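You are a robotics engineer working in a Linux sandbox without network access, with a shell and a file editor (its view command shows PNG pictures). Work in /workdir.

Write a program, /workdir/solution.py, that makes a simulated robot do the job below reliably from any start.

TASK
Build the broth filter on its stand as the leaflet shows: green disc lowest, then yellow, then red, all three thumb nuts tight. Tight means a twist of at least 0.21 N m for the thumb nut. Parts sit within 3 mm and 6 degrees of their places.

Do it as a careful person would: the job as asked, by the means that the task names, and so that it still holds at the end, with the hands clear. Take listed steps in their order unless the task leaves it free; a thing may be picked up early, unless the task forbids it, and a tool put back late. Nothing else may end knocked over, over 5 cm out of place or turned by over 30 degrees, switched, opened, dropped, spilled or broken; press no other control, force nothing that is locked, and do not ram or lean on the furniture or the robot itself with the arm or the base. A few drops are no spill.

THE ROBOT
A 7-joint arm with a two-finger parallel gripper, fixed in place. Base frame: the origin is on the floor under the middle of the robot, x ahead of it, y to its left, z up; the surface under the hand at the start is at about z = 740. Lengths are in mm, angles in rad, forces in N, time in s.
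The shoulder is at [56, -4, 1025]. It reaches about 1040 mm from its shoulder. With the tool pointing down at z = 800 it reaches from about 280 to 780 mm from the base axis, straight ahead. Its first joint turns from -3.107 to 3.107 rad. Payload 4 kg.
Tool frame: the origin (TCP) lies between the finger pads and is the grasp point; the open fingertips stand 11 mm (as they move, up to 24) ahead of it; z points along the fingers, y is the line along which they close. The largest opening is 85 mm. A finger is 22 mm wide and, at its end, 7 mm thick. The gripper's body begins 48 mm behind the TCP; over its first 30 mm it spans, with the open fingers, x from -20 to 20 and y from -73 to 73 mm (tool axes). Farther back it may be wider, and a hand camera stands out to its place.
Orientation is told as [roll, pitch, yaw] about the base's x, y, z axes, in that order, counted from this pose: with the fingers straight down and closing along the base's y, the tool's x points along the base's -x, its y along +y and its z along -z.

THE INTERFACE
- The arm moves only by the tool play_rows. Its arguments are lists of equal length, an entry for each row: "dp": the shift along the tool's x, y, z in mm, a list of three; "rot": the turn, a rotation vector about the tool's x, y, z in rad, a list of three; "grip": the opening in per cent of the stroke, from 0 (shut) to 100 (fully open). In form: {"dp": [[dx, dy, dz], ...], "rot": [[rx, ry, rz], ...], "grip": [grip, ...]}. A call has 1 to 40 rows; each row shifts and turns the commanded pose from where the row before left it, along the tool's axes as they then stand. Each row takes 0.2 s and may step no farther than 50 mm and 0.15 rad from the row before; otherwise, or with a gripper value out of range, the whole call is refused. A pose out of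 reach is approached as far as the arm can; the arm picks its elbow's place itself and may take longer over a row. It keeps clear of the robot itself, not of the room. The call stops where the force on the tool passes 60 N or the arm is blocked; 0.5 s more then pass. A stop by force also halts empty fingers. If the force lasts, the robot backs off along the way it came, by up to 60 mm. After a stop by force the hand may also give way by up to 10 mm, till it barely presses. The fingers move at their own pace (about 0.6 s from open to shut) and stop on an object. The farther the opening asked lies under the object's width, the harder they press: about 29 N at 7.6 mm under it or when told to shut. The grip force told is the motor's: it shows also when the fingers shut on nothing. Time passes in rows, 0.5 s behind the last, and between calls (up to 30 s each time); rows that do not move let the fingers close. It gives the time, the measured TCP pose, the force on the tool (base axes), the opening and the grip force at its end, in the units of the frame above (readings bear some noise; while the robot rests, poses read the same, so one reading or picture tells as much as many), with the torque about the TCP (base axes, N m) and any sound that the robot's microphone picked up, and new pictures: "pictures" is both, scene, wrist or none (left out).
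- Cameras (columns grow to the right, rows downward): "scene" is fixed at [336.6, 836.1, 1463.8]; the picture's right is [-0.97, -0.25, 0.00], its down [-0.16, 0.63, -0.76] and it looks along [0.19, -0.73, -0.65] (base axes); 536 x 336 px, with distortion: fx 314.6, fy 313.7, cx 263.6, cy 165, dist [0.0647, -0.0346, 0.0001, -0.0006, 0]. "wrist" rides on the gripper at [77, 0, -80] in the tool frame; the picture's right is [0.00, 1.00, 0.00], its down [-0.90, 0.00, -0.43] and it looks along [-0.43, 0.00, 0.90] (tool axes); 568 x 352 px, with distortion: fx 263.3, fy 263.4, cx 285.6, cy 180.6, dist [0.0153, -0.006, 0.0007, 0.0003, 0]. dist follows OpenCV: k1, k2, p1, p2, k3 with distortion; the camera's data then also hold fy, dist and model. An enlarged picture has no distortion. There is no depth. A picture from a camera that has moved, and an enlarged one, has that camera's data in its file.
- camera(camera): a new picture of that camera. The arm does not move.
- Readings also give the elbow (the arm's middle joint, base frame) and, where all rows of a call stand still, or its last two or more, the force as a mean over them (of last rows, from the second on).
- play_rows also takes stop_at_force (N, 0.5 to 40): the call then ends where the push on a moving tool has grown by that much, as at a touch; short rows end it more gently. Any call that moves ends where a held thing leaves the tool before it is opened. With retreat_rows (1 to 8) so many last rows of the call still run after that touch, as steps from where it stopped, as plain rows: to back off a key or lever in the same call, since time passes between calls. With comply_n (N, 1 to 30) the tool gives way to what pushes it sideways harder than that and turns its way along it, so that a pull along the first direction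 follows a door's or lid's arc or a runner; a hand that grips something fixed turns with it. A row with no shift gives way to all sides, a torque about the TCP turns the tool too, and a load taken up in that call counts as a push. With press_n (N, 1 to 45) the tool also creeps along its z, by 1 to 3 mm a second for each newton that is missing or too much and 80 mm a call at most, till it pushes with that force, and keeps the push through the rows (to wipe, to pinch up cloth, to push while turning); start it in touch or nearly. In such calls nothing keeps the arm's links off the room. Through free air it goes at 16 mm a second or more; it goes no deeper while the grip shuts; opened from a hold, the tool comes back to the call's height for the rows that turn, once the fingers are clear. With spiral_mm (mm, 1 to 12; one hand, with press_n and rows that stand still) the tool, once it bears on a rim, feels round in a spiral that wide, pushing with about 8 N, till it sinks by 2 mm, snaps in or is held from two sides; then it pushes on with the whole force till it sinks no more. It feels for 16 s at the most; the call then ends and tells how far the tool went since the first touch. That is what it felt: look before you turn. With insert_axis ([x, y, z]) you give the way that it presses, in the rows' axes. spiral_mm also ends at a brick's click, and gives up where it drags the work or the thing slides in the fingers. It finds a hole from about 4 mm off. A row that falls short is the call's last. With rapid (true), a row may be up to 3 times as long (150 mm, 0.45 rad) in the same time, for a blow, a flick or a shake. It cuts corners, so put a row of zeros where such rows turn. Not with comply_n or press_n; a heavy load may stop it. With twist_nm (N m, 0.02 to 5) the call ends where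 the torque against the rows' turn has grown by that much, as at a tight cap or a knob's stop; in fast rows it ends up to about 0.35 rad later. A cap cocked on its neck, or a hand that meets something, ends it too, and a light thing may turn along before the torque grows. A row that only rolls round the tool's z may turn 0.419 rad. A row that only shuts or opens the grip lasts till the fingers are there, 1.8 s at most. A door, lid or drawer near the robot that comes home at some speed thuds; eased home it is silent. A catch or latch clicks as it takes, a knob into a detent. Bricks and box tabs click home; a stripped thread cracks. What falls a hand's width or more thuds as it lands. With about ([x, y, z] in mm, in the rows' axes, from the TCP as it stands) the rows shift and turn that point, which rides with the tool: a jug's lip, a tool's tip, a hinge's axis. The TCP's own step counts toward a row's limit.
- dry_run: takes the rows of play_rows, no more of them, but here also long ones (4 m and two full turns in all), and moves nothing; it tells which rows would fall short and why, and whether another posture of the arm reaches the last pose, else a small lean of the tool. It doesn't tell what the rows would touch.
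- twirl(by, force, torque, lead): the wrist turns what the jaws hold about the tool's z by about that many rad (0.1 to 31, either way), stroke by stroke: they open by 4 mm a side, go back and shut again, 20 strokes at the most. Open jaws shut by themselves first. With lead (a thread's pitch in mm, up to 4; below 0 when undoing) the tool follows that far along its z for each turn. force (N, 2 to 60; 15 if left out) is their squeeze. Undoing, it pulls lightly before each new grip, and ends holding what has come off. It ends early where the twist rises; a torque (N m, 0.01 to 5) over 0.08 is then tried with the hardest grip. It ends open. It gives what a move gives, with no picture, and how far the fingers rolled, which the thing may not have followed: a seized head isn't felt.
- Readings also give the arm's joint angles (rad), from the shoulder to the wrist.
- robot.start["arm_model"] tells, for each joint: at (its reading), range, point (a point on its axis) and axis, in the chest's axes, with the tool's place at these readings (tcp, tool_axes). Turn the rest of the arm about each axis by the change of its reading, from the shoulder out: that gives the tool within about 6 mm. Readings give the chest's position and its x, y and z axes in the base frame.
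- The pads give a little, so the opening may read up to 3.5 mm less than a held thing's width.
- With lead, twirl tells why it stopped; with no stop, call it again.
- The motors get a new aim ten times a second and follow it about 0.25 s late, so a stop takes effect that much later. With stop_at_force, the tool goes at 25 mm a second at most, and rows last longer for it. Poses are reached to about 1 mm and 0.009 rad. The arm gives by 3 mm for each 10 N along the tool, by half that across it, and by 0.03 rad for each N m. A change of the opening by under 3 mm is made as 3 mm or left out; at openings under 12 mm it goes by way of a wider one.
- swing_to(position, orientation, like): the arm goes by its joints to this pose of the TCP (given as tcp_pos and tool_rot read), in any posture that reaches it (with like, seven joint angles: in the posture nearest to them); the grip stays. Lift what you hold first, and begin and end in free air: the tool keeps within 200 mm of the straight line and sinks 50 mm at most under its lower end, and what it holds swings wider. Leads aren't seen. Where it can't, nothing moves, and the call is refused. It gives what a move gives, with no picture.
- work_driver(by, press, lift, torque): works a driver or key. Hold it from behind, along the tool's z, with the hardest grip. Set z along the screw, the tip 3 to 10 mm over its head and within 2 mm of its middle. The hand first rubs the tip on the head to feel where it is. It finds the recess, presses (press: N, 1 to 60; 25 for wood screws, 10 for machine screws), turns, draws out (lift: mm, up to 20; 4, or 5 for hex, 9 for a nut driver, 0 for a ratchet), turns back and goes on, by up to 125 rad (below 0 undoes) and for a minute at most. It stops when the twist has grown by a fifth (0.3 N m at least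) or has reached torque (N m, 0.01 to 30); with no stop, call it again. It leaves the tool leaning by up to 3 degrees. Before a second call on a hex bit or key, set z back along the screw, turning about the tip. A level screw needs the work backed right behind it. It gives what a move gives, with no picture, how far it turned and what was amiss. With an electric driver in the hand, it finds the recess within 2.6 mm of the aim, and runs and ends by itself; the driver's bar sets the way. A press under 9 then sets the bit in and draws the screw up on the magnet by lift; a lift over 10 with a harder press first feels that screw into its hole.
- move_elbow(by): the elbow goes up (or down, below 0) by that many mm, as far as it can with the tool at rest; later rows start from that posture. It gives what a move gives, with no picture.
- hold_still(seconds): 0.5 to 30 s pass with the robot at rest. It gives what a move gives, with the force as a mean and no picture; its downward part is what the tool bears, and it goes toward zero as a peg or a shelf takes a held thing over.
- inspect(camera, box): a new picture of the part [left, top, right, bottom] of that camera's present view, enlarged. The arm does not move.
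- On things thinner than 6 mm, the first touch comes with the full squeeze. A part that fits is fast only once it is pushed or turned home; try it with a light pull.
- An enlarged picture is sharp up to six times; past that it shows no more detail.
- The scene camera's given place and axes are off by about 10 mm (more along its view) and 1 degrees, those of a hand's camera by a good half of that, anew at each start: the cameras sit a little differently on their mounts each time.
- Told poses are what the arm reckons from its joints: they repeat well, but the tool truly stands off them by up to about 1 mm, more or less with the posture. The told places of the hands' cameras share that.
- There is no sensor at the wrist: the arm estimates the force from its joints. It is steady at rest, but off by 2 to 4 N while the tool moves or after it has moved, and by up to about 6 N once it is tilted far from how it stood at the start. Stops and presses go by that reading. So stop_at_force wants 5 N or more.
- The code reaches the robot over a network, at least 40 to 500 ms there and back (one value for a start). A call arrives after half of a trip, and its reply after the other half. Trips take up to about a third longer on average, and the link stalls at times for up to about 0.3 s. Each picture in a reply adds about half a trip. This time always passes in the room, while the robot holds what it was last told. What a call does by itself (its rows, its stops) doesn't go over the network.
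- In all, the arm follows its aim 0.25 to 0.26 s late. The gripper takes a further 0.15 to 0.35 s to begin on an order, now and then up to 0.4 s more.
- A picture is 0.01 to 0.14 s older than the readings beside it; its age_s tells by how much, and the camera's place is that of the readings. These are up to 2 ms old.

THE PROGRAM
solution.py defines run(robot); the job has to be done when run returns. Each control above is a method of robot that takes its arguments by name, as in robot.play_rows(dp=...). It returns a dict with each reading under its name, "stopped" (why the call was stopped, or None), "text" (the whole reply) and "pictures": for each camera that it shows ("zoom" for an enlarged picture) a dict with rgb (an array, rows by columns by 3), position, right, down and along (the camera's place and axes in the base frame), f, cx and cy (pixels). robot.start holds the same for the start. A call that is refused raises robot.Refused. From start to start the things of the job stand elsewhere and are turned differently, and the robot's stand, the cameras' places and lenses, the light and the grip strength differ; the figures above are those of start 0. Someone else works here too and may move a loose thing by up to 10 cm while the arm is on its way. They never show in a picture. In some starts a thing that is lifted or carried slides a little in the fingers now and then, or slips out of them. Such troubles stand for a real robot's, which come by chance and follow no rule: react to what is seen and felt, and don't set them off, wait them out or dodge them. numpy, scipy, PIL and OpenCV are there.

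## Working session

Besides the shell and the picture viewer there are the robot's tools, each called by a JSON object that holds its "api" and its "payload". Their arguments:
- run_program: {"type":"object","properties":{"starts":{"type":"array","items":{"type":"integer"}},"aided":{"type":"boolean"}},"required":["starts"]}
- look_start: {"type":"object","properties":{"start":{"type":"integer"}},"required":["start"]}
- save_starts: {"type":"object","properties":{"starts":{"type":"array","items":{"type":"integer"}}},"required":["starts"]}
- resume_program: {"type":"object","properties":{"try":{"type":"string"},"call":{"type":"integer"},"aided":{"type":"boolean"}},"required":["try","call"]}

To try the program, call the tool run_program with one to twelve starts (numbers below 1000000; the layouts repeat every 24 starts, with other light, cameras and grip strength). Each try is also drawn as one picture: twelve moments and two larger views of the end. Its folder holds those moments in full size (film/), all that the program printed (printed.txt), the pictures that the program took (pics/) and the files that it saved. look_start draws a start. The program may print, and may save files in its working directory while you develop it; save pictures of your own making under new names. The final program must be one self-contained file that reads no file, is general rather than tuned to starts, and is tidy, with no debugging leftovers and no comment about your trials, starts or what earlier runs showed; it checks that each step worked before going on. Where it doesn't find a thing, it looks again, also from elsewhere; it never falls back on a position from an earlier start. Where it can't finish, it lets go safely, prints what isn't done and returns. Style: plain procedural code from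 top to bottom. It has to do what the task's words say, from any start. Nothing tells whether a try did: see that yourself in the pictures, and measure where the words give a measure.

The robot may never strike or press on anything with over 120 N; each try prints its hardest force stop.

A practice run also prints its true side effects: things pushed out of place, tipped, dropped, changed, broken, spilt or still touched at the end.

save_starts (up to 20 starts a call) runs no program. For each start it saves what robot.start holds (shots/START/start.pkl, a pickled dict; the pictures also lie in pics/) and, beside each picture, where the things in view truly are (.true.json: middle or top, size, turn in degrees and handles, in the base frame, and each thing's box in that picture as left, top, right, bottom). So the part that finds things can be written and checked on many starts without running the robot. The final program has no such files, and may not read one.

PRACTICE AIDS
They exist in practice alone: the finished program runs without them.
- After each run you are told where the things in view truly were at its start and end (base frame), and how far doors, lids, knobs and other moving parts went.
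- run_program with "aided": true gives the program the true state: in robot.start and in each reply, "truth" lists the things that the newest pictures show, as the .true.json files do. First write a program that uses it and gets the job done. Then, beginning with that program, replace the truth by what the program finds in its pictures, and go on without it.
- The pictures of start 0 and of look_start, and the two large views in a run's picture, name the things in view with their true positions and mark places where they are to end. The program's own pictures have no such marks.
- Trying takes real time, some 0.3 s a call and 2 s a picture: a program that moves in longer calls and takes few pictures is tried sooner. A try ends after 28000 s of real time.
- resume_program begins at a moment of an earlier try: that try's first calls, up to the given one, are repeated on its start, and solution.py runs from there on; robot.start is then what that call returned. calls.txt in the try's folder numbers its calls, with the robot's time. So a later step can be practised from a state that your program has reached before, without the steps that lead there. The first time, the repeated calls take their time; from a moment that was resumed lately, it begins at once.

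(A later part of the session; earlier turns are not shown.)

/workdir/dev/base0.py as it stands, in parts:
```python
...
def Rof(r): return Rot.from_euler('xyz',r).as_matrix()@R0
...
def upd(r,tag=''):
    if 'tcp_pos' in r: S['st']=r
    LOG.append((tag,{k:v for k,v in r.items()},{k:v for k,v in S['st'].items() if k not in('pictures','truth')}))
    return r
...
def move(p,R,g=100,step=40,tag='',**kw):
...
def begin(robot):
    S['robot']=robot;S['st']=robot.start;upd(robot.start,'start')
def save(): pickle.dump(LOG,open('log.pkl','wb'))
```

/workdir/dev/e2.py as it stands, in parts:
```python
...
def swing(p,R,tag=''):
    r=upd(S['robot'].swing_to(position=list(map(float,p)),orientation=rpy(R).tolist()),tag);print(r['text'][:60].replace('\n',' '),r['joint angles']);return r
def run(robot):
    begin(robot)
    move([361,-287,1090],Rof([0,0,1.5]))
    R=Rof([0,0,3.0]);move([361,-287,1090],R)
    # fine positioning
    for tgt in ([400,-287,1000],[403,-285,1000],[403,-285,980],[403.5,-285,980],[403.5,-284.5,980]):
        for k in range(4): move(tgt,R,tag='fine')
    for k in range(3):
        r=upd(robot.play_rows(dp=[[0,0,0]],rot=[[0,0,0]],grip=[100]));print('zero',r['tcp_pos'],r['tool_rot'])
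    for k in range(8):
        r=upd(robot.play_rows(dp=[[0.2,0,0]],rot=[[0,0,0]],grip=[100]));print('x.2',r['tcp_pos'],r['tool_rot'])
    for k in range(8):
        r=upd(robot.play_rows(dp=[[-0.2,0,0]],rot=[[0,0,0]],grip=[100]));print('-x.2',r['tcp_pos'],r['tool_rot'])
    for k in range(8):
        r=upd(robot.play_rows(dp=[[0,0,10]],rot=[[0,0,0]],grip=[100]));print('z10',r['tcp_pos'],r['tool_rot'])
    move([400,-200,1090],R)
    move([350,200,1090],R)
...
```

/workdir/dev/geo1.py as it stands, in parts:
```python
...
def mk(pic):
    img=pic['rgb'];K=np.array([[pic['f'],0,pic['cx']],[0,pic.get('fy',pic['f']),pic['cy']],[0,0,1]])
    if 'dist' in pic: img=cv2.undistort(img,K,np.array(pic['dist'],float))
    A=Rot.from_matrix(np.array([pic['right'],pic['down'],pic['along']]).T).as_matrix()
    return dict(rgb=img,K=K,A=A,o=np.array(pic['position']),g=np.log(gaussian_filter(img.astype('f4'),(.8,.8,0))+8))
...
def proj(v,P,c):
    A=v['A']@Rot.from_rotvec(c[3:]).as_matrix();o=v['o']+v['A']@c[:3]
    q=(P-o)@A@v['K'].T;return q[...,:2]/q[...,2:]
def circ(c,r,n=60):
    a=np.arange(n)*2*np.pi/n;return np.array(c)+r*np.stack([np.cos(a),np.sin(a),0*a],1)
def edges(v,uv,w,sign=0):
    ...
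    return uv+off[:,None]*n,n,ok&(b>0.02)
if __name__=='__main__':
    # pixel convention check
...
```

View /tmp/a.png

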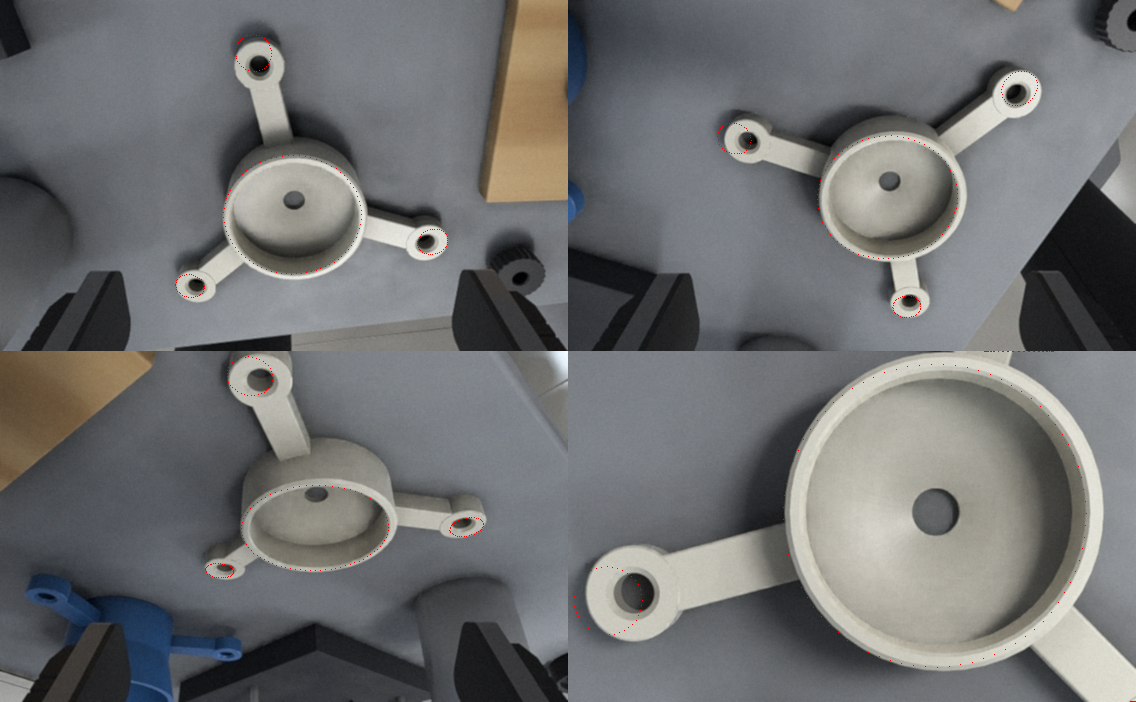

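```bash
cd /workdir; cat > dev/geo2.py <<'EOF'
import sys;sys.path.insert(0,'dev')
from geo1 import *
L4=pickle.load(open('runs/004_start0/log.pkl','rb'))
last=None
for t,r,s in L4:
    p=r.get('pictures',{})
    if 'wrist' in p: last=mk(p['wrist'])
    if 'zoom' in p and t and np.allclose(p['zoom']['position'],last['o'],atol=.3):
        z=mk(p['zoom']);H=z['K']@np.linalg.inv(last['K']);a=cv2.warpPerspective(last['rgb'],H,(568,351),flags=cv2.INTER_CUBIC)
        M=np.eye(2,3,dtype='f4')
        try:
            cv2.findTransformECC(a.mean(2).astype('f4'),cv2.GaussianBlur(z['rgb'].mean(2).astype('f4'),(0,0),H[0,0]*.6),M,cv2.MOTION_AFFINE)
            print(t,round(H[0,0],2),(M@[284,175,1]-[284,175]).round(2),M[:,:2].ravel().round(4))
        except Exception as e: pass
EOF
python dev/geo2.py; cat runs/004_start0/pics/014_zoom.json
```

```text
sleeve 2.31 [0.23 1.22] [9.998e-01 1.100e-03 7.000e-04 1.001e+00]
sleeve 2.3 [0.02 0.27] [ 9.983e-01  8.000e-04 -3.000e-04  9.996e-01]
nut 5.12 [2.52 1.43] [ 1.002  -0.0016  0.0036  1.0052]
washer 5.12 [3.6  5.14] [ 0.998  -0.0044  0.0068  1.0007]
washer 6.38 [-0.17 -0.58] [ 0.9958  0.0054 -0.0027  0.9992]
funnel 1.97 [0.84 0.52] [ 1.0003e+00 -5.0000e-04  2.0000e-04  1.0010e+00]
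stand 2.15 [0.34 0.44] [ 9.9930e-01  1.3000e-03 -3.0000e-04  1.0006e+00]
beaker 4.53 [2.57 2.29] [ 0.9907  0.0123 -0.0109  1.    ]
ring 2.49 [0.   0.49] [ 1.0005 -0.0066  0.0082  1.0011]
ring 2.47 [0.5  0.67] [ 9.988e-01 -6.000e-04 -1.000e-04  9.988e-01]
disc 2.49 [-1.23  1.74] [ 1.0012e+00  5.9000e-03 -9.0000e-04  1.0000e+00]
{"position": [391.8, -419.2, 955.2], "right": [-0.1456, -0.9894, 0.0018], "down": [-0.8938, 0.1323, 0.4284], "along": [-0.4241, 0.0607, -0.9036], "f": 1349.1, "cx": 279.4, "cy": 814.6, "age_s": 0.105}
```

```bash
cd /workdir; cat > dev/e4.py <<'EOF'
def run(robot):
    begin(robot)
    move([361,-287,1090],Rof([0,0,1.5]))
    move([620,-200,1000],Rof([0,-0.3,0.5]),pictures='wrist',tag='m')
    upd(robot.camera(camera='wrist'),'c');upd(robot.camera(camera='wrist'),'c')
    for b in ([150,20,250,80],[150,20,250,80],[151,21,251,81],[100,0,400,200],[300,100,400,160],[250,140,330,200],[20,20,140,100],[400,20,520,100],[200,100,284,152],[0,0,568,352]):
        upd(robot.inspect(camera='wrist',box=b),str(b))
    save()
EOF
cat dev/base0.py dev/e4.py > solution.py
```

```text
(no output)
```

{"api": "run_program", "payload": {"starts": [0]}}

```text
start 0: the program ran to its end; ended at 7 s after 14 calls; force stops 0; side effects: none; picture: runs/007_start0/film.png
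truly, at the start (base frame, mm): filter stand middle [581.0, 57.0, 874.0], turned -178.0 degrees; steel beaker middle [401.0, 19.0, 781.0], turned 17.0 degrees; funnel plate middle [416.0, -136.0, 753.0], turned -86.0 degrees; seal ring middle [370.0, 211.0, 749.0], turned 172.0 degrees; fine filter disc middle [498.0, 454.0, 753.0], turned -90.0 degrees; seal ring middle [510.0, 344.0, 749.0], turned -98.0 degrees; medium filter disc middle [486.0, 243.0, 753.0], turned -90.0 degrees; seal ring middle [394.0, 429.0, 749.0], turned -101.0 degrees; coarse filter disc middle [644.0, 214.0, 753.0], turned -175.0 degrees; seal ring middle [666.0, 464.0, 749.0], turned -105.0 degrees; filter hopper middle [611.0, -128.0, 769.0], turned -87.0 degrees; long sleeve middle [401.0, -345.0, 794.0], turned -96.0 degrees; thick washer middle [516.0, -463.0, 744.0], turned 78.0 degrees; long sleeve middle [455.0, -351.0, 794.0], turned -96.0 degrees; thick washer middle [392.0, -419.0, 744.0], turned -171.0 degrees; long sleeve middle [510.0, -357.0, 794.0], turned -96.0 degrees
truly, at the end (base frame, mm): filter stand middle [581.0, 57.0, 874.0], turned -178.0 degrees; steel beaker middle [401.0, 19.0, 781.0], turned 17.0 degrees; funnel plate middle [416.0, -136.0, 753.0], turned -86.0 degrees; seal ring middle [370.0, 211.0, 749.0], turned 172.0 degrees; fine filter disc middle [498.0, 454.0, 753.0], turned -90.0 degrees; seal ring middle [510.0, 344.0, 749.0], turned -98.0 degrees; medium filter disc middle [486.0, 243.0, 753.0], turned -90.0 degrees; seal ring middle [394.0, 429.0, 749.0], turned -101.0 degrees; coarse filter disc middle [644.0, 214.0, 753.0], turned -175.0 degrees; seal ring middle [666.0, 464.0, 749.0], turned -105.0 degrees; filter hopper middle [611.0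, -128.0, 769.0], turned -87.0 degrees; long sleeve middle [401.0, -345.0, 794.0], turned -96.0 degrees; long sleeve middle [455.0, -351.0, 794.0], turned -96.0 degrees; long sleeve middle [510.0, -357.0, 794.0], turned -96.0 degrees; thick washer middle [662.0, -351.0, 744.0], turned 165.0 degrees; thumb nut middle [336.0, -256.0, 748.0], turned -101.0 degrees
move  [ 361. -287. 1090.] err [ 0.8  0.2 -0.2] [ 0.     0.002 -0.002] None [-0.7, 0.0, 0.0] 85.1 [-0.867, 0.257, -0.141, 1.421, 0.037, 1.468, -0.916]
move m [ 620. -200. 1000.] err [-0.8 -0.2  0.2] [-0.002 -0.     0.004] None [-1.1, -1.0, 1.6] 85.1 [-0.518, 0.592, -0.082, 1.234, -0.215, 1.15, -2.114]
```

```bash
cd /workdir; cat > dev/geo2.py <<'EOF'
import sys;sys.path.insert(0,'dev')
from geo1 import *
L4=pickle.load(open(sys.argv[1]+'/log.pkl','rb'))
ref=[mk(r['pictures']['wrist']) for t,r,s in L4 if t=='c'][0]
for t,r,s in L4[2:]:
    p=r.get('pictures',{})
    z=mk(p.get('zoom',p.get('wrist')));H=z['K']@np.linalg.inv(ref['K']);a=cv2.warpPerspective(ref['rgb'],H,z['rgb'].shape[1::-1],flags=cv2.INTER_CUBIC)
    M=np.eye(2,3,dtype='f4')
    try:
        cv2.findTransformECC(a.mean(2).astype('f4'),cv2.GaussianBlur(z['rgb'].mean(2).astype('f4'),(0,0),H[0,0]*.6),M,cv2.MOTION_AFFINE)
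        print(t,round(H[0,0],2),((M@[284,175,1]-[284,175])).round(2),M[:,:2].ravel().round(4),z['o'],z['K'][:2,2],(np.linalg.inv(H)@[0,0,1]).round(2)[:2])
    except Exception as e: print(t,'fail')
EOF
python dev/geo2.py runs/$(ls runs | tail -1)
```

```text
m 1.0 [0.01 0.01] [ 9.999e-01  0.000e+00 -1.000e-04  9.999e-01] [ 535.2 -247.4 1053.2] [285.6 180.6] [0. 0.]
c 1.0 [-0. -0.] [ 0.9999 -0.     -0.      0.9999] [ 535.2 -247.3 1053.2] [285.6 180.6] [0. 0.]
c 1.0 [-0.  0.] [ 9.999e-01 -0.000e+00  1.000e-04  9.999e-01] [ 535.2 -247.3 1053.2] [285.6 180.6] [0. 0.]
[150, 20, 250, 80] 5.71 [0.44 2.29] [ 1.0029e+00 -1.3300e-02  3.0000e-04  1.0018e+00] [ 535.2 -247.3 1053.3] [770.4 917.7] [150.58  19.7 ]
[150, 20, 250, 80] 5.71 [0.44 2.26] [ 1.0027 -0.0147 -0.      1.0006] [ 535.2 -247.3 1053.3] [770.4 917.7] [150.58  19.7 ]
[151, 21, 251, 81] 5.71 [1.02 2.82] [ 1.0026e+00 -9.1000e-03  2.0000e-04  1.0055e+00] [ 535.2 -247.4 1053.3] [764.8 912. ] [151.56  20.7 ]
[100, 0, 400, 200] 1.76 [0.28 0.43] [ 9.998e-01 -1.000e-04  1.000e-04  9.999e-01] [ 535.2 -247.4 1053.2] [346.1 316.8] [89.29  0.84]
[300, 100, 400, 160] 5.7 [1.46 2.5 ] [ 0.9969 -0.0104 -0.0037  0.997 ] [ 535.2 -247.4 1053.2] [-82.3 463.6] [300.04  99.25]
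[250, 140, 330, 200] 5.86 [1.99 3.71] [ 9.974e-01 -1.000e-04  7.200e-03  9.926e-01] [ 535.2 -247.3 1053.2] [258.1 237.6] [241.52 140.01]
[20, 20, 140, 100] 4.41 [0.2  3.79] [ 1.0024 -0.0039 -0.0115  0.9972] [ 535.2 -247.3 1053.2] [1184.9  704.5] [17.09 20.89]
[400, 20, 520, 100] 4.41 [1.36 0.66] [ 9.9970e-01  3.7000e-03 -7.0000e-04  1.0033e+00] [ 535.2 -247.4 1053.2] [-478.8  703.8] [394.21  20.89]
[200, 100, 284, 152] 6.76 [-9.26  6.46] [0.9385 0.0255 0.0271 0.9149] [ 535.2 -247.4 1053.2] [577.9 544. ] [200.06 100.05]
[0, 0, 568, 352] 1.0 [0.02 0.08] [1.0003e+00 2.0000e-04 3.0000e-04 1.0005e+00] [ 535.2 -247.3 1053.2] [285.8 180.2] [0.67 0.88]
```

```bash
cd /workdir; sed -i "s/K=np.array(\[\[pic\['f'\],0,pic\['cx'\]\],\[0,pic.get('fy',pic\['f'\]),pic\['cy'\]\]/K=np.array([[pic['f'],0,pic['cx']-.5],[0,pic.get('fy',pic['f']),pic['cy']-.5]/" dev/geo1.py; grep -n "K=np" dev/geo1.py
cat > dev/geo3.py <<'EOF'
import sys;sys.path.insert(0,'dev')
from geo1 import *
F=[v for t,v in V if t=='funnel']
# hole centres (top chamfer circles) by rectification + radial Hough
def rect(v,c,ctr,z,half,res):
    g=np.arange(-half,half+1e-6,res);X,Y=np.meshgrid(ctr[0]+g,ctr[1]+g)
    uv=proj(v,np.stack([X,Y,0*X+z],-1),c).astype('f4');return cv2.remap(v['rgb'],uv[...,0],uv[...,1],cv2.INTER_CUBIC)
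L4=pickle.load(open('runs/004_start0/log.pkl','rb'))
W4=[mk(r['pictures']['wrist']) for t,r,s in L4 if 'wrist' in r.get('pictures',{})]
views=W4+[v for t,v in W if t=='funnel']+F
sift=cv2.SIFT_create(contrastThreshold=0.015,enable_precise_upscale=True)
for v in views:
    k,d=sift.detectAndCompute(cv2.cvtColor(v['rgb'],cv2.COLOR_RGB2GRAY),None)
    uv=np.array([p.pt for p in k]);r=np.c_[uv,np.ones(len(uv))]@np.linalg.inv(v['K']).T;ok=(r[:,1]<.1)|(abs(r[:,0])<.15)
    ok&=np.array([p.size for p in k])<14
    v['r']=r[ok];v['d']=d[ok]
M=[];bf=cv2.BFMatcher()
for i,a in enumerate(views):
    for j,b in enumerate(views[:i]):
        if np.linalg.norm(a['o']-b['o'])<30: continue
        for m,n in bf.knnMatch(a['d'],b['d'],k=2):
            if m.distance<.7*n.distance: M.append((i,j,*a['r'][m.queryIdx],*b['r'][m.trainIdx]))
M=np.array(M);I=M[:,0].astype(int);J=M[:,1].astype(int);A=np.array([v['A'] for v in views]);O=np.array([v['o'] for v in views])
def geo(c,s):
    R=Rot.from_rotvec(c[3:]).as_matrix();AA=A@R;OO=O+A@c[:3]
    d1=np.einsum('nij,nj->ni',AA[I[s]],M[s,2:5]);d2=np.einsum('nij,nj->ni',AA[J[s]],M[s,5:8]);n=np.cross(d1,d2);nn=np.linalg.norm(n,axis=1);b=OO[J[s]]-OO[I[s]]
    t=(np.cross(b,d2)*n).sum(1)/nn**2
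    return (b*n).sum(1)/nn,OO[I[s]]+t[:,None]*d1
c=np.zeros(6);s=np.arange(len(M));e,P=geo(c,s);s=s[(abs(e)<10)&(P[:,2]>725)&(P[:,2]<900)]
for fs in (3,1,.3):
    r=least_squares(lambda c:geo(c,s)[0],c,loss='cauchy',f_scale=fs,x_scale=[1,1,1,.003,.003,.003]);c=r.x;print(len(M),len(s),c.round(4),np.median(abs(r.fun)))
np.save('/tmp/cal0.npy',c)
ims=[rect(F[i],c,[400,-136],z,100,.5) for z in (750,766) for i in (0,1,2,8)]
cv2.imwrite('/tmp/a.png',np.vstack([np.hstack(ims[:4]),np.hstack(ims[4:])])[...,::-1])
EOF
python dev/geo3.py
```

```text
7:    img=pic['rgb'];K=np.array([[pic['f'],0,pic['cx']-.5],[0,pic.get('fy',pic['f']),pic['cy']-.5],[0,0,1]])
4718 1018 [-1.4698e+00  5.1400e-01 -9.3221e+00  3.0000e-03 -8.0000e-04  7.0000e-04] 1.1906322961742843
4718 1018 [-1.4091e+00  3.8340e-01 -9.1752e+00  3.1000e-03 -1.3000e-03  1.0000e-03] 1.163876730980514
4718 1018 [-1.2744e+00  8.2000e-02 -8.4234e+00  3.2000e-03 -1.7000e-03  9.0000e-04] 1.1766118438101285
```

View /tmp/a.png

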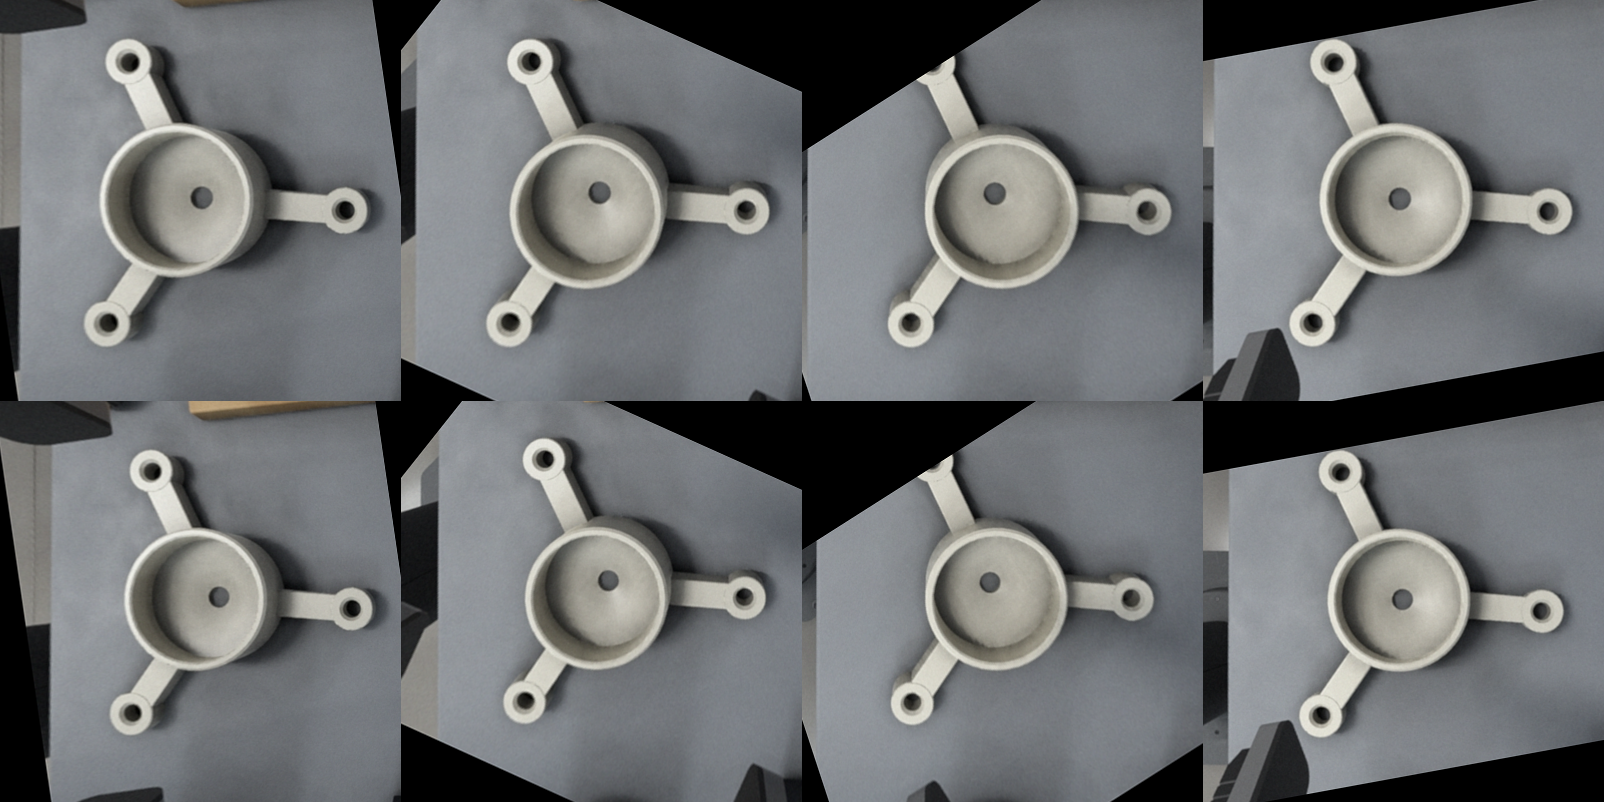

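```bash
cd /workdir; cat > dev/geo4.py <<'EOF'
import sys;sys.path.insert(0,'dev')
from geo1 import *
F=[v for t,v in V if t=='funnel'];F=[F[i] for i in (0,1,2,3,4,5,6,7,8,9)]
def model(x):
    cx,cy,yaw,Rr,re,ze,ri,rh,zh=x[6:]
    out=[circ([cx+Rr*np.cos(yaw+k*2*np.pi/3),cy+Rr*np.sin(yaw+k*2*np.pi/3),ze],re,40) for k in range(3)]
    return out+[circ([cx,cy,765.3],ri,80)]
x=np.r_[np.load('/tmp/cal0.npy')[:6],397.5,-135,np.radians(4),76,11,750,36,5,742]
def far(v,P,x,k):
    c=P.mean(0);n=P-c;ok=(n*(P-v['o'])).sum(1)>0
    if k<3: u=c[:2]-x[6:8];ok&=(n[:,:2]@u)/np.linalg.norm(u)/11>-.6
    return ok
for w in (8,6,4,3,2,2):
    E=[[edges(v,proj(v,P,x[:6]),w,-1) for P in model(x)] for v in F]
    E=[[(e[0],e[1],e[2]&far(v,P,x,k)) for k,(P,e) in enumerate(zip(model(x),ee))] for v,ee in zip(F,E)]
    def res(y): return np.concatenate([((proj(v,P,y[:6])-e[0])*e[1]).sum(1)[e[2]]*263/v['K'][0,0]*1.8 for v,ee in zip(F,E) for P,e in zip(model(y),ee)]+[[(y[9]-76)*100]])
    r=least_squares(res,x,loss='cauchy',f_scale=.5,x_scale='jac');x=r.x;print(x.round(4).tolist(),np.median(abs(r.fun)))
np.save('/tmp/cal1.npy',x);c=x[:6]
def hough(views,ctr,rr,zz):
    H=np.zeros((len(zz),len(rr)));a=np.arange(72)*np.pi/36
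    for v in views:
        g=v['g'].mean(2)
        R,Z,Aa=np.meshgrid(rr,zz,a);uv=proj(v,np.stack([ctr[0]+R*np.cos(Aa),ctr[1]+R*np.sin(Aa),Z],-1),c)
        I=map_coordinates(g,[uv[...,1],uv[...,0]],order=1,cval=np.nan)
        H+=np.nan_to_num(np.minimum(abs(np.gradient(I,axis=1)),.015)).mean(2)
    return H
def show(views,ctr,r0,r1,z0,z1,name,sc=2):
    rr=np.arange(r0,r1,.1);zz=np.arange(z1,z0,-.25);H=hough(views,ctr,rr,zz);H=(H-H.min())/(H.max()-H.min())
    from scipy.ndimage import maximum_filter
    pk=np.argwhere((H==maximum_filter(H,(9,7)))&(H>.45));pk=sorted(pk,key=lambda p:-H[tuple(p)])[:8]
    print(name,[(round(rr[j],1).item(),round(zz[i]-740,1).item(),round(H[i,j],2).item()) for i,j in pk])
def centre(views,ctr,r,z,w=3):
    best=None
    a=np.arange(72)*np.pi/36
    for step,n in ((1,w),(.2,6)):
        sc=[]
        for dx in np.arange(-n,n+1)*step:
            for dy in np.arange(-n,n+1)*step:
                sc.append((hough(views,ctr+np.array([dx,dy]),np.arange(r-2,r+2,.2),np.array([z])).max(),dx,dy))
        ctr=ctr+np.array(max(sc)[1:])
    print('centre',ctr);return ctr
if __name__=='__main__':
    show(F,x[6:8],2,40,738,770,'funnel')
    show(F,x[6:8]+76*np.array([np.cos(x[8]),np.sin(x[8])]),2,14,738,756,'ear')
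    G=[v for t,v in V if t=='ring'];show(G,centre(G,np.array([510,344.]),41,758),25,45,738,762,'ring')
    G=[v for t,v in V if t=='disc'];show(G,centre(G,np.array([498,454.]),35,766),25,40,738,770,'disc')
    G=[v for t,v in V if t=='hopper'][:3];ctr=centre(G,np.array([592,-129.]),43,798,4);show(G,ctr,25,50,738,803,'hopper')
    for a in (3,123,243): 
        e=ctr+76*np.array([np.cos(np.radians(a)),np.sin(np.radians(a))]);show(G,e,2,14,750,780,'hear')
EOF
python dev/geo4.py
```

```text
[-1.493, 0.5491, -9.9346, 0.0061, -0.0013, 0.0029, 397.4092, -137.0123, 0.0788, 75.9999, 11.4904, 750.7759, 36.0443, 5.0, 742.0] 0.4548164700898464
[-1.3738, 0.5384, -9.9292, 0.0061, -0.0015, 0.0038, 397.3368, -137.0201, 0.0779, 75.9998, 11.5508, 750.7788, 36.0447, 5.0, 742.0] 0.45265246602179554
[-1.3922, 0.5614, -9.8943, 0.0062, -0.0015, 0.0041, 397.3445, -137.0248, 0.0778, 75.9998, 11.5548, 750.7577, 36.0373, 5.0, 742.0] 0.45391774293635745
[-1.3954, 0.5791, -9.8888, 0.0063, -0.0014, 0.0041, 397.3424, -137.0253, 0.0778, 75.9998, 11.5566, 750.756, 36.0388, 5.0, 742.0] 0.4546064153712187
[-1.4084, 0.5914, -9.8847, 0.0063, -0.0014, 0.0041, 397.3442, -137.0281, 0.0778, 75.9998, 11.5583, 750.7642, 36.0482, 5.0, 742.0] 0.45536150654430846
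[-1.4054, 0.5934, -9.8867, 0.0063, -0.0014, 0.0041, 397.3444, -137.0272, 0.0778, 75.9998, 11.559, 750.7632, 36.0478, 5.0, 742.0] 0.45437384373814654
funnel [(31.7, 25.8, 1.0), (35.9, 25.8, 0.99), (5.8, 4.0, 0.95), (31.9, 11.2, 0.61), (36.6, 3.5, 0.61), (36.7, 1.8, 0.61), (37.0, 8.0, 0.6), (4.0, 8.5, 0.54)]
ear [(4.3, 10.0, 1.0), (11.5, 11.0, 0.8), (4.7, 7.0, 0.78), (3.8, 6.5, 0.76), (2.9, 12.2, 0.75), (2.2, 14.5, 0.63), (2.6, 4.8, 0.63), (2.0, 4.5, 0.63)]
centre [509.6 343.2]
ring [(41.4, 18.0, 1.0), (32.1, 10.0, 0.91), (36.7, 16.2, 0.82), (32.3, 7.5, 0.81), (31.8, 8.0, 0.76), (33.0, 5.2, 0.72), (38.5, 18.2, 0.7), (41.8, 0.5, 0.7)]
centre [498. 453.]
disc [(26.3, 18.2, 1.0), (26.8, 18.0, 0.98), (25.2, 19.8, 0.97), (25.6, 16.8, 0.96), (35.9, 24.5, 0.96), (25.0, 16.2, 0.96), (29.5, 15.8, 0.94), (29.6, 27.2, 0.93)]
centre [ 595.2 -134. ]
hopper [(25.7, 56.2, 1.0), (25.0, 57.8, 0.96), (26.0, 54.2, 0.95), (26.1, 52.5, 0.91), (26.8, 52.8, 0.89), (26.9, 49.8, 0.88), (25.0, 60.0, 0.87), (28.1, 50.0, 0.84)]
hear [(2.0, 10.2, 1.0), (13.5, 17.8, 0.65), (9.6, 14.8, 0.62), (13.9, 15.8, 0.6), (4.2, 13.8, 0.59), (13.9, 11.2, 0.58), (12.5, 17.0, 0.56), (8.2, 13.8, 0.55)]
hear [(2.2, 30.5, 1.0), (2.0, 28.2, 0.98), (13.9, 38.0, 0.87), (3.6, 31.2, 0.86), (13.3, 38.5, 0.82), (4.0, 26.8, 0.79), (12.8, 38.8, 0.76), (12.1, 39.2, 0.76)]
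hear [(2.0, 34.5, 1.0), (3.8, 40.0, 0.87), (3.3, 38.0, 0.81), (2.6, 38.8, 0.79), (8.0, 40.0, 0.75), (2.0, 36.2, 0.74), (9.3, 38.0, 0.7), (4.9, 40.0, 0.67)]
```

```bash
cd /workdir; cat > dev/geo5.py <<'EOF'
import sys;sys.path.insert(0,'dev')
from geo1 import *
c=np.load('/tmp/cal1.npy')[:6]
def rectp(v,o,ex,ey,hx,hy,res,step=10,gam=.7):
    gx=np.arange(-hx,hx+1e-6,res);gy=np.arange(hy,-hy-1e-6,-res);X,Y=np.meshgrid(gx,gy)
    P=np.array(o)+X[...,None]*np.array(ex)+Y[...,None]*np.array(ey)
    uv=proj(v,P,c).astype('f4');im=cv2.remap(v['rgb'],uv[...,0],uv[...,1],cv2.INTER_CUBIC)
    im=(255*(im/255.)**gam).astype('u1')[...,::-1].copy()
    for x in np.arange(-(hx//step)*step,hx+1,step):
        for y in np.arange(-(hy//step)*step,hy+1,step): cv2.circle(im,(int(round((x+hx)/res)),int(round((hy-y)/res))),2 if x==0 or y==0 else 1,(0,0,255),-1)
    return im
def side(v,ctr,hx,hy,res):
    d=np.array(ctr)-v['o'];d[2]=0;d/=np.linalg.norm(d);return rectp(v,ctr,[d[1],-d[0],0],[0,0,1],hx,hy,res)
X,Y=[1,0,0],[0,1,0]
if __name__=='__main__':
    G=[v for t,v in V if t=='hopper']
    a=[rectp(G[0],[592,-129,798],X,Y,90,90,.35),rectp(G[0],[592,-129,766],X,Y,90,90,.35),rectp(G[2],[592,-129,766],X,Y,90,90,.35)]
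    L4=pickle.load(open('runs/004_start0/log.pkl','rb'));S4=[mk(r['pictures']['zoom']) for t,r,s in L4 if 'zoom' in r.get('pictures',{})]
    T=[v for t,v in V if t=='stand']
    b=[side(G[4],[592,-129,770],51.43,51.43,.2),rectp(T[5],[632,33,756],X,Y,128.6,128.6,.5),rectp(T[9],[632,33,756],X,Y,128.6,128.6,.5)]
    cv2.imwrite('/tmp/a.png',np.vstack([np.hstack([i[:514,:514] for i in r]) for r in (a,b)]))
EOF
python dev/geo5.py
```

```text
(no output)
```

View /tmp/a.png

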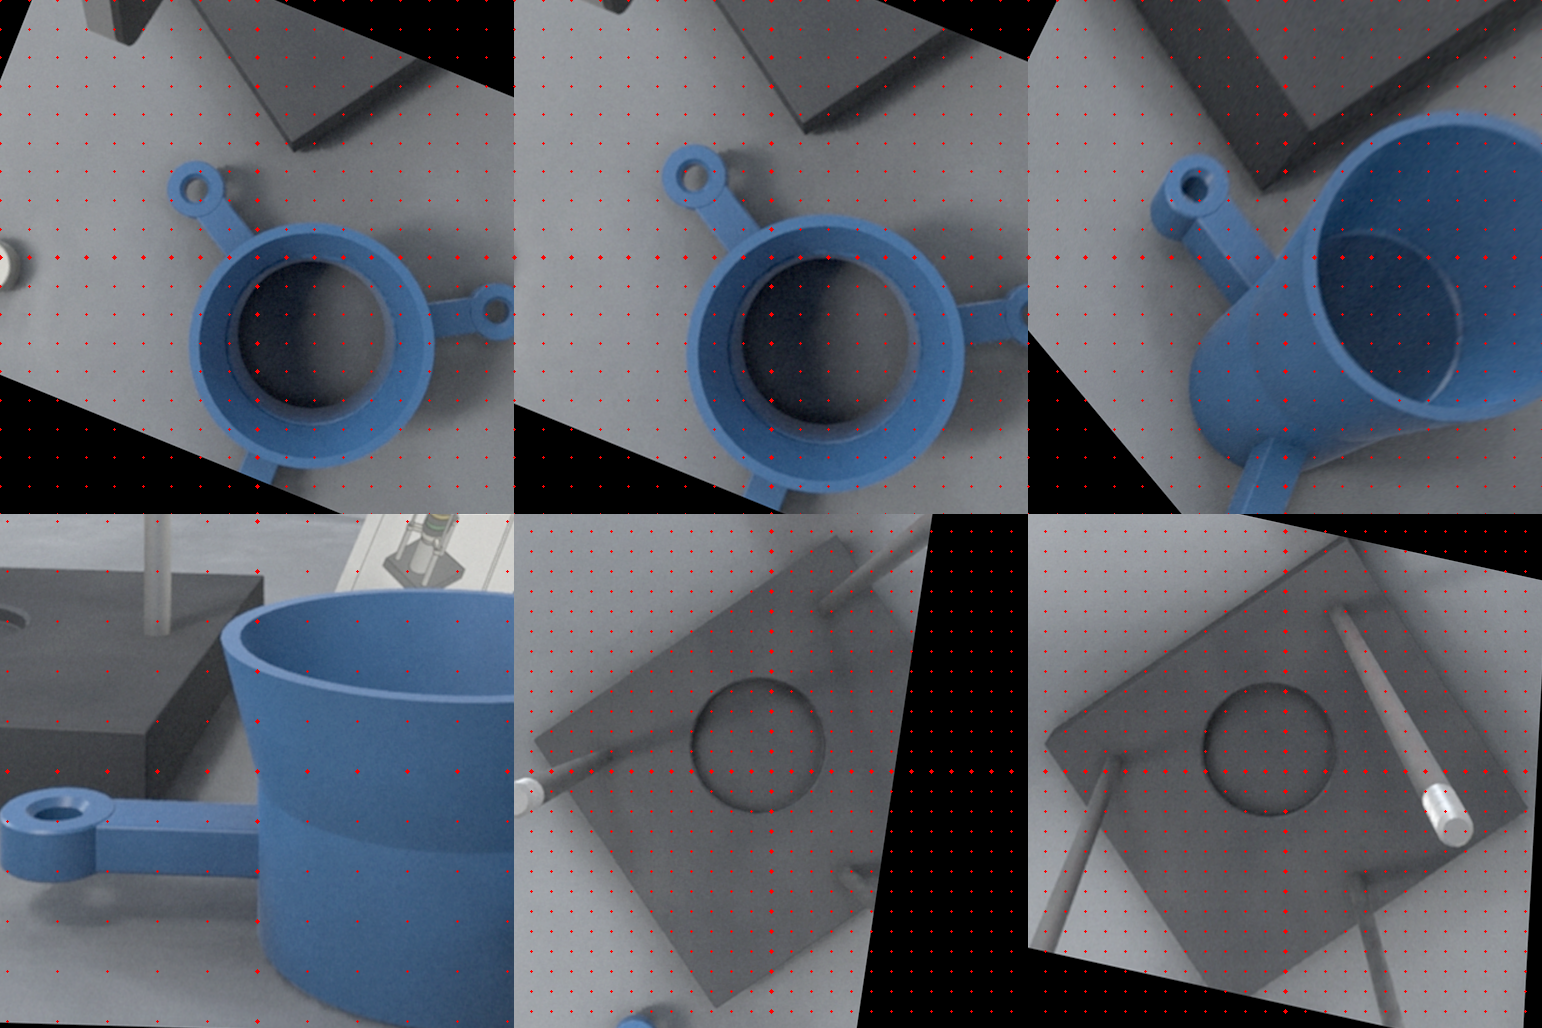

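```bash
cd /workdir
cat > dev/ortho.py <<'EOF'
import sys;sys.path.insert(0,'dev')
from geo1 import *
ims=[]
for s in range(24):
    st=pickle.load(open(f'shots/{s}/start.pkl','rb'));v=mk(st['pictures']['scene'])
    X,Y=np.meshgrid(np.arange(-500,1300,7.),np.arange(1100,-1000,-7.))
    uv=proj(v,np.stack([X,Y,0*X+740],-1),np.zeros(6)).astype('f4');im=cv2.remap(v['rgb'],uv[...,0],uv[...,1],cv2.INTER_LINEAR)[...,::-1].copy()
    o=(int(500/7),int(1100/7))
    for r in (480,700): cv2.circle(im,o,int(r/7),(0,255,255),1)
    cv2.putText(im,str(s),(2,14),0,.5,(0,255,0));ims.append(im)
    print(s,st['tcp_pos'],st['tool_rot'],st['joint angles'][6],st['chest position'],st['pictures']['wrist']['f'],end=' | ' if s%2==0 else '\n')
cv2.imwrite('/tmp/a.png',np.vstack([np.hstack(ims[i*6:i*6+6]) for i in range(4)]))
EOF
python dev/ortho.py
```

```text
0 [361.3, -286.9, 1071.5] [0.002, 0.003, 0.002] -2.365 [0.0, 0.1, 1024.9] 263.3 | 1 [286.5, 359.8, 1070.4] [0.002, 0.0, 0.0] 2.121 [-0.0, -0.0, 1025.0] 263.3
2 [357.2, 278.7, 1006.0] [0.0, 0.0, 0.0] 2.349 [0.0, -0.1, 1024.7] 263.3 | 3 [426.3, 171.9, 1081.7] [0.0, 0.0, 0.002] 2.567 [0.0, -0.1, 1024.6] 263.3
4 [463.8, -59.7, 1028.3] [0.0, 0.002, 0.0] -2.215 [-0.1, 0.1, 1024.8] 263.3 | 5 [206.8, 433.3, 1060.8] [0.002, 0.0, 0.002] 1.906 [-0.1, 0.0, 1024.8] 263.3
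6 [542.1, 37.0, 997.6] [0.0, 0.0, 0.0] 2.655 [-0.1, 0.2, 1024.8] 263.3 | 7 [539.5, 65.1, 994.4] [0.0, 0.0, 0.002] 2.583 [0.2, -0.1, 1025.0] 263.3
8 [82.5, 366.9, 1076.6] [0.0, 0.0, 0.0] 1.634 [-0.1, -0.0, 1024.7] 263.3 | 9 [273.1, 331.0, 1069.3] [0.0, 0.002, 0.0] 2.142 [0.0, -0.2, 1024.8] 263.3
10 [382.6, 354.5, 1015.6] [0.002, -0.002, 0.002] 2.265 [0.0, -0.1, 1024.8] 263.3 | 11 [420.3, 186.6, 1005.9] [0.0, 0.0, 0.0] 2.426 [0.1, -0.1, 1024.8] 263.3
12 [372.6, -269.5, 1092.9] [0.0, 0.0, 0.0] -2.374 [-0.2, -0.0, 1024.8] 263.3 | 13 [454.8, 65.5, 1038.2] [0.0, 0.0, 0.0] 2.576 [-0.1, -0.0, 1024.6] 263.3
14 [249.5, 385.6, 1039.2] [-0.002, 0.0, 0.0] 2.019 [-0.2, 0.0, 1024.8] 263.3 | 15 [34.0, 458.5, 1040.1] [-0.002, 0.0, -0.002] 1.508 [0.2, -0.1, 1024.7] 263.3
16 [459.5, 20.5, 1086.8] [0.0, 0.0, 0.0] 2.426 [-0.0, -0.1, 1024.9] 263.3 | 17 [540.4, 58.9, 997.3] [0.0, 0.0, 0.0] 2.599 [-0.0, 0.3, 1024.9] 263.3
18 [362.2, 330.5, 1035.1] [0.002, -0.002, 0.002] 2.314 [0.1, -0.1, 1024.8] 263.3 | 19 [281.7, 363.3, 1008.5] [0.0, 0.0, 0.0] 2.105 [-0.0, 0.1, 1024.8] 263.3
20 [528.7, -58.6, 1030.2] [-0.002, 0.0, 0.002] -2.798 [0.2, -0.0, 1024.8] 263.3 | 21 [249.1, 386.3, 992.4] [0.0, 0.0, 0.0] 2.035 [-0.1, -0.1, 1024.7] 263.3
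22 [456.2, 56.5, 1044.1] [0.0, 0.0, 0.0] 2.608 [0.0, 0.0, 1024.9] 263.3 | 23 [447.9, 103.7, 1099.8] [0.0, 0.0, 0.0] 2.485 [-0.1, 0.0, 1024.7] 263.3
```

View /tmp/a.png

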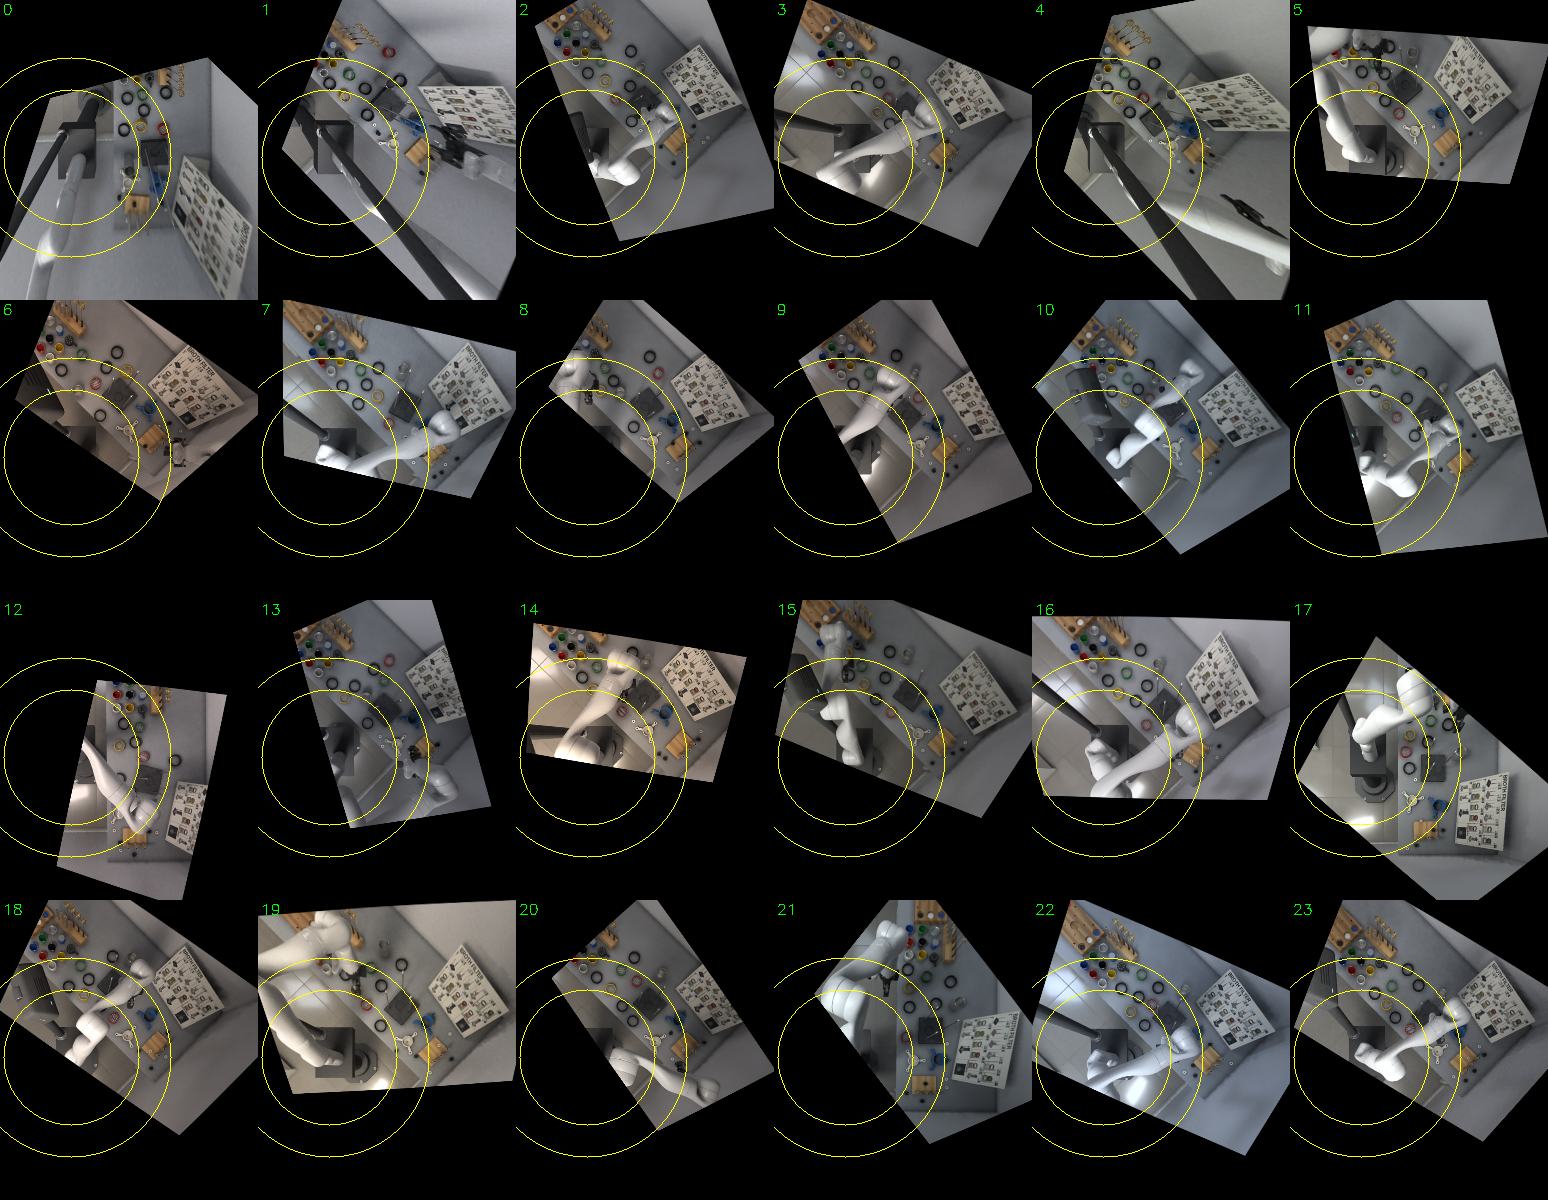

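```bash
cd /workdir
cat > dev/geo6.py <<'EOF'
import sys;sys.path.insert(0,'dev')
from geo5 import *
L4=pickle.load(open('runs/004_start0/log.pkl','rb'));S4=[(t,mk(r['pictures']['zoom'])) for t,r,s in L4 if 'zoom' in r.get('pictures',{})]
g=lambda n:[v for t,v in S4 if t==n]
a=[rectp(g('washer')[0],[392,-419,748],X,Y,16,16,.08,2),rectp(g('washer')[1],[392,-419,748],X,Y,16,16,.08,2),rectp(g('nut')[0],[439,-285,768],X,Y,16,16,.08,2),rectp(g('sleeve')[0],[455,-351,837],X,Y,16,16,.08,2)]
T=[v for t,v in V if t=='stand']
# rod tips: centre of rod circle ~ (624.5,44.5), yaw -146
ctr=np.array([624.5,44.5]);rods=[ctr+76*np.array([np.cos(t),np.sin(t)]) for t in np.radians([-56,64,184])]
b=[side(T[2],[*rods[0],996],16,16,.08) if 0 else rectp(T[4],[*rods[2],1008],X,Y,16,16,.08,2)]
def best(v): return min(rods,key=lambda r:np.linalg.norm(proj(v,np.r_[r,1000],c)-[284,175]))
b=[side(T[2],[*best(T[2]),996],16,16,.08),rectp(T[7],[*best(T[7]),1008],X,Y,16,16,.08,2),rectp(T[11],[*best(T[11]),1008],X,Y,16,16,.08,2),rectp(g('beaker')[0],[401+25,19,822],X,Y,16,16,.08,2)]
D=[v for t,v in V if t=='disc'];H=[v for t,v in V if t=='hopper']
e=np.array([610.5,-160])+76*np.array([np.cos(np.radians(128)),np.sin(np.radians(128))])
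d=[rectp(D[1],[498+25,453,766],X,Y,16,16,.08,2),side(D[0],[498,453,753],40,40,.2),side(H[4],[*e,760],16,16,.08),rectp(H[0],[*e,765],X,Y,16,16,.08,2)]
cv2.imwrite('/tmp/a.png',np.vstack([np.hstack([i[:400,:400] for i in r]) for r in (a,b,d)]))
EOF
python dev/geo6.py
```

```text
(no output)
```

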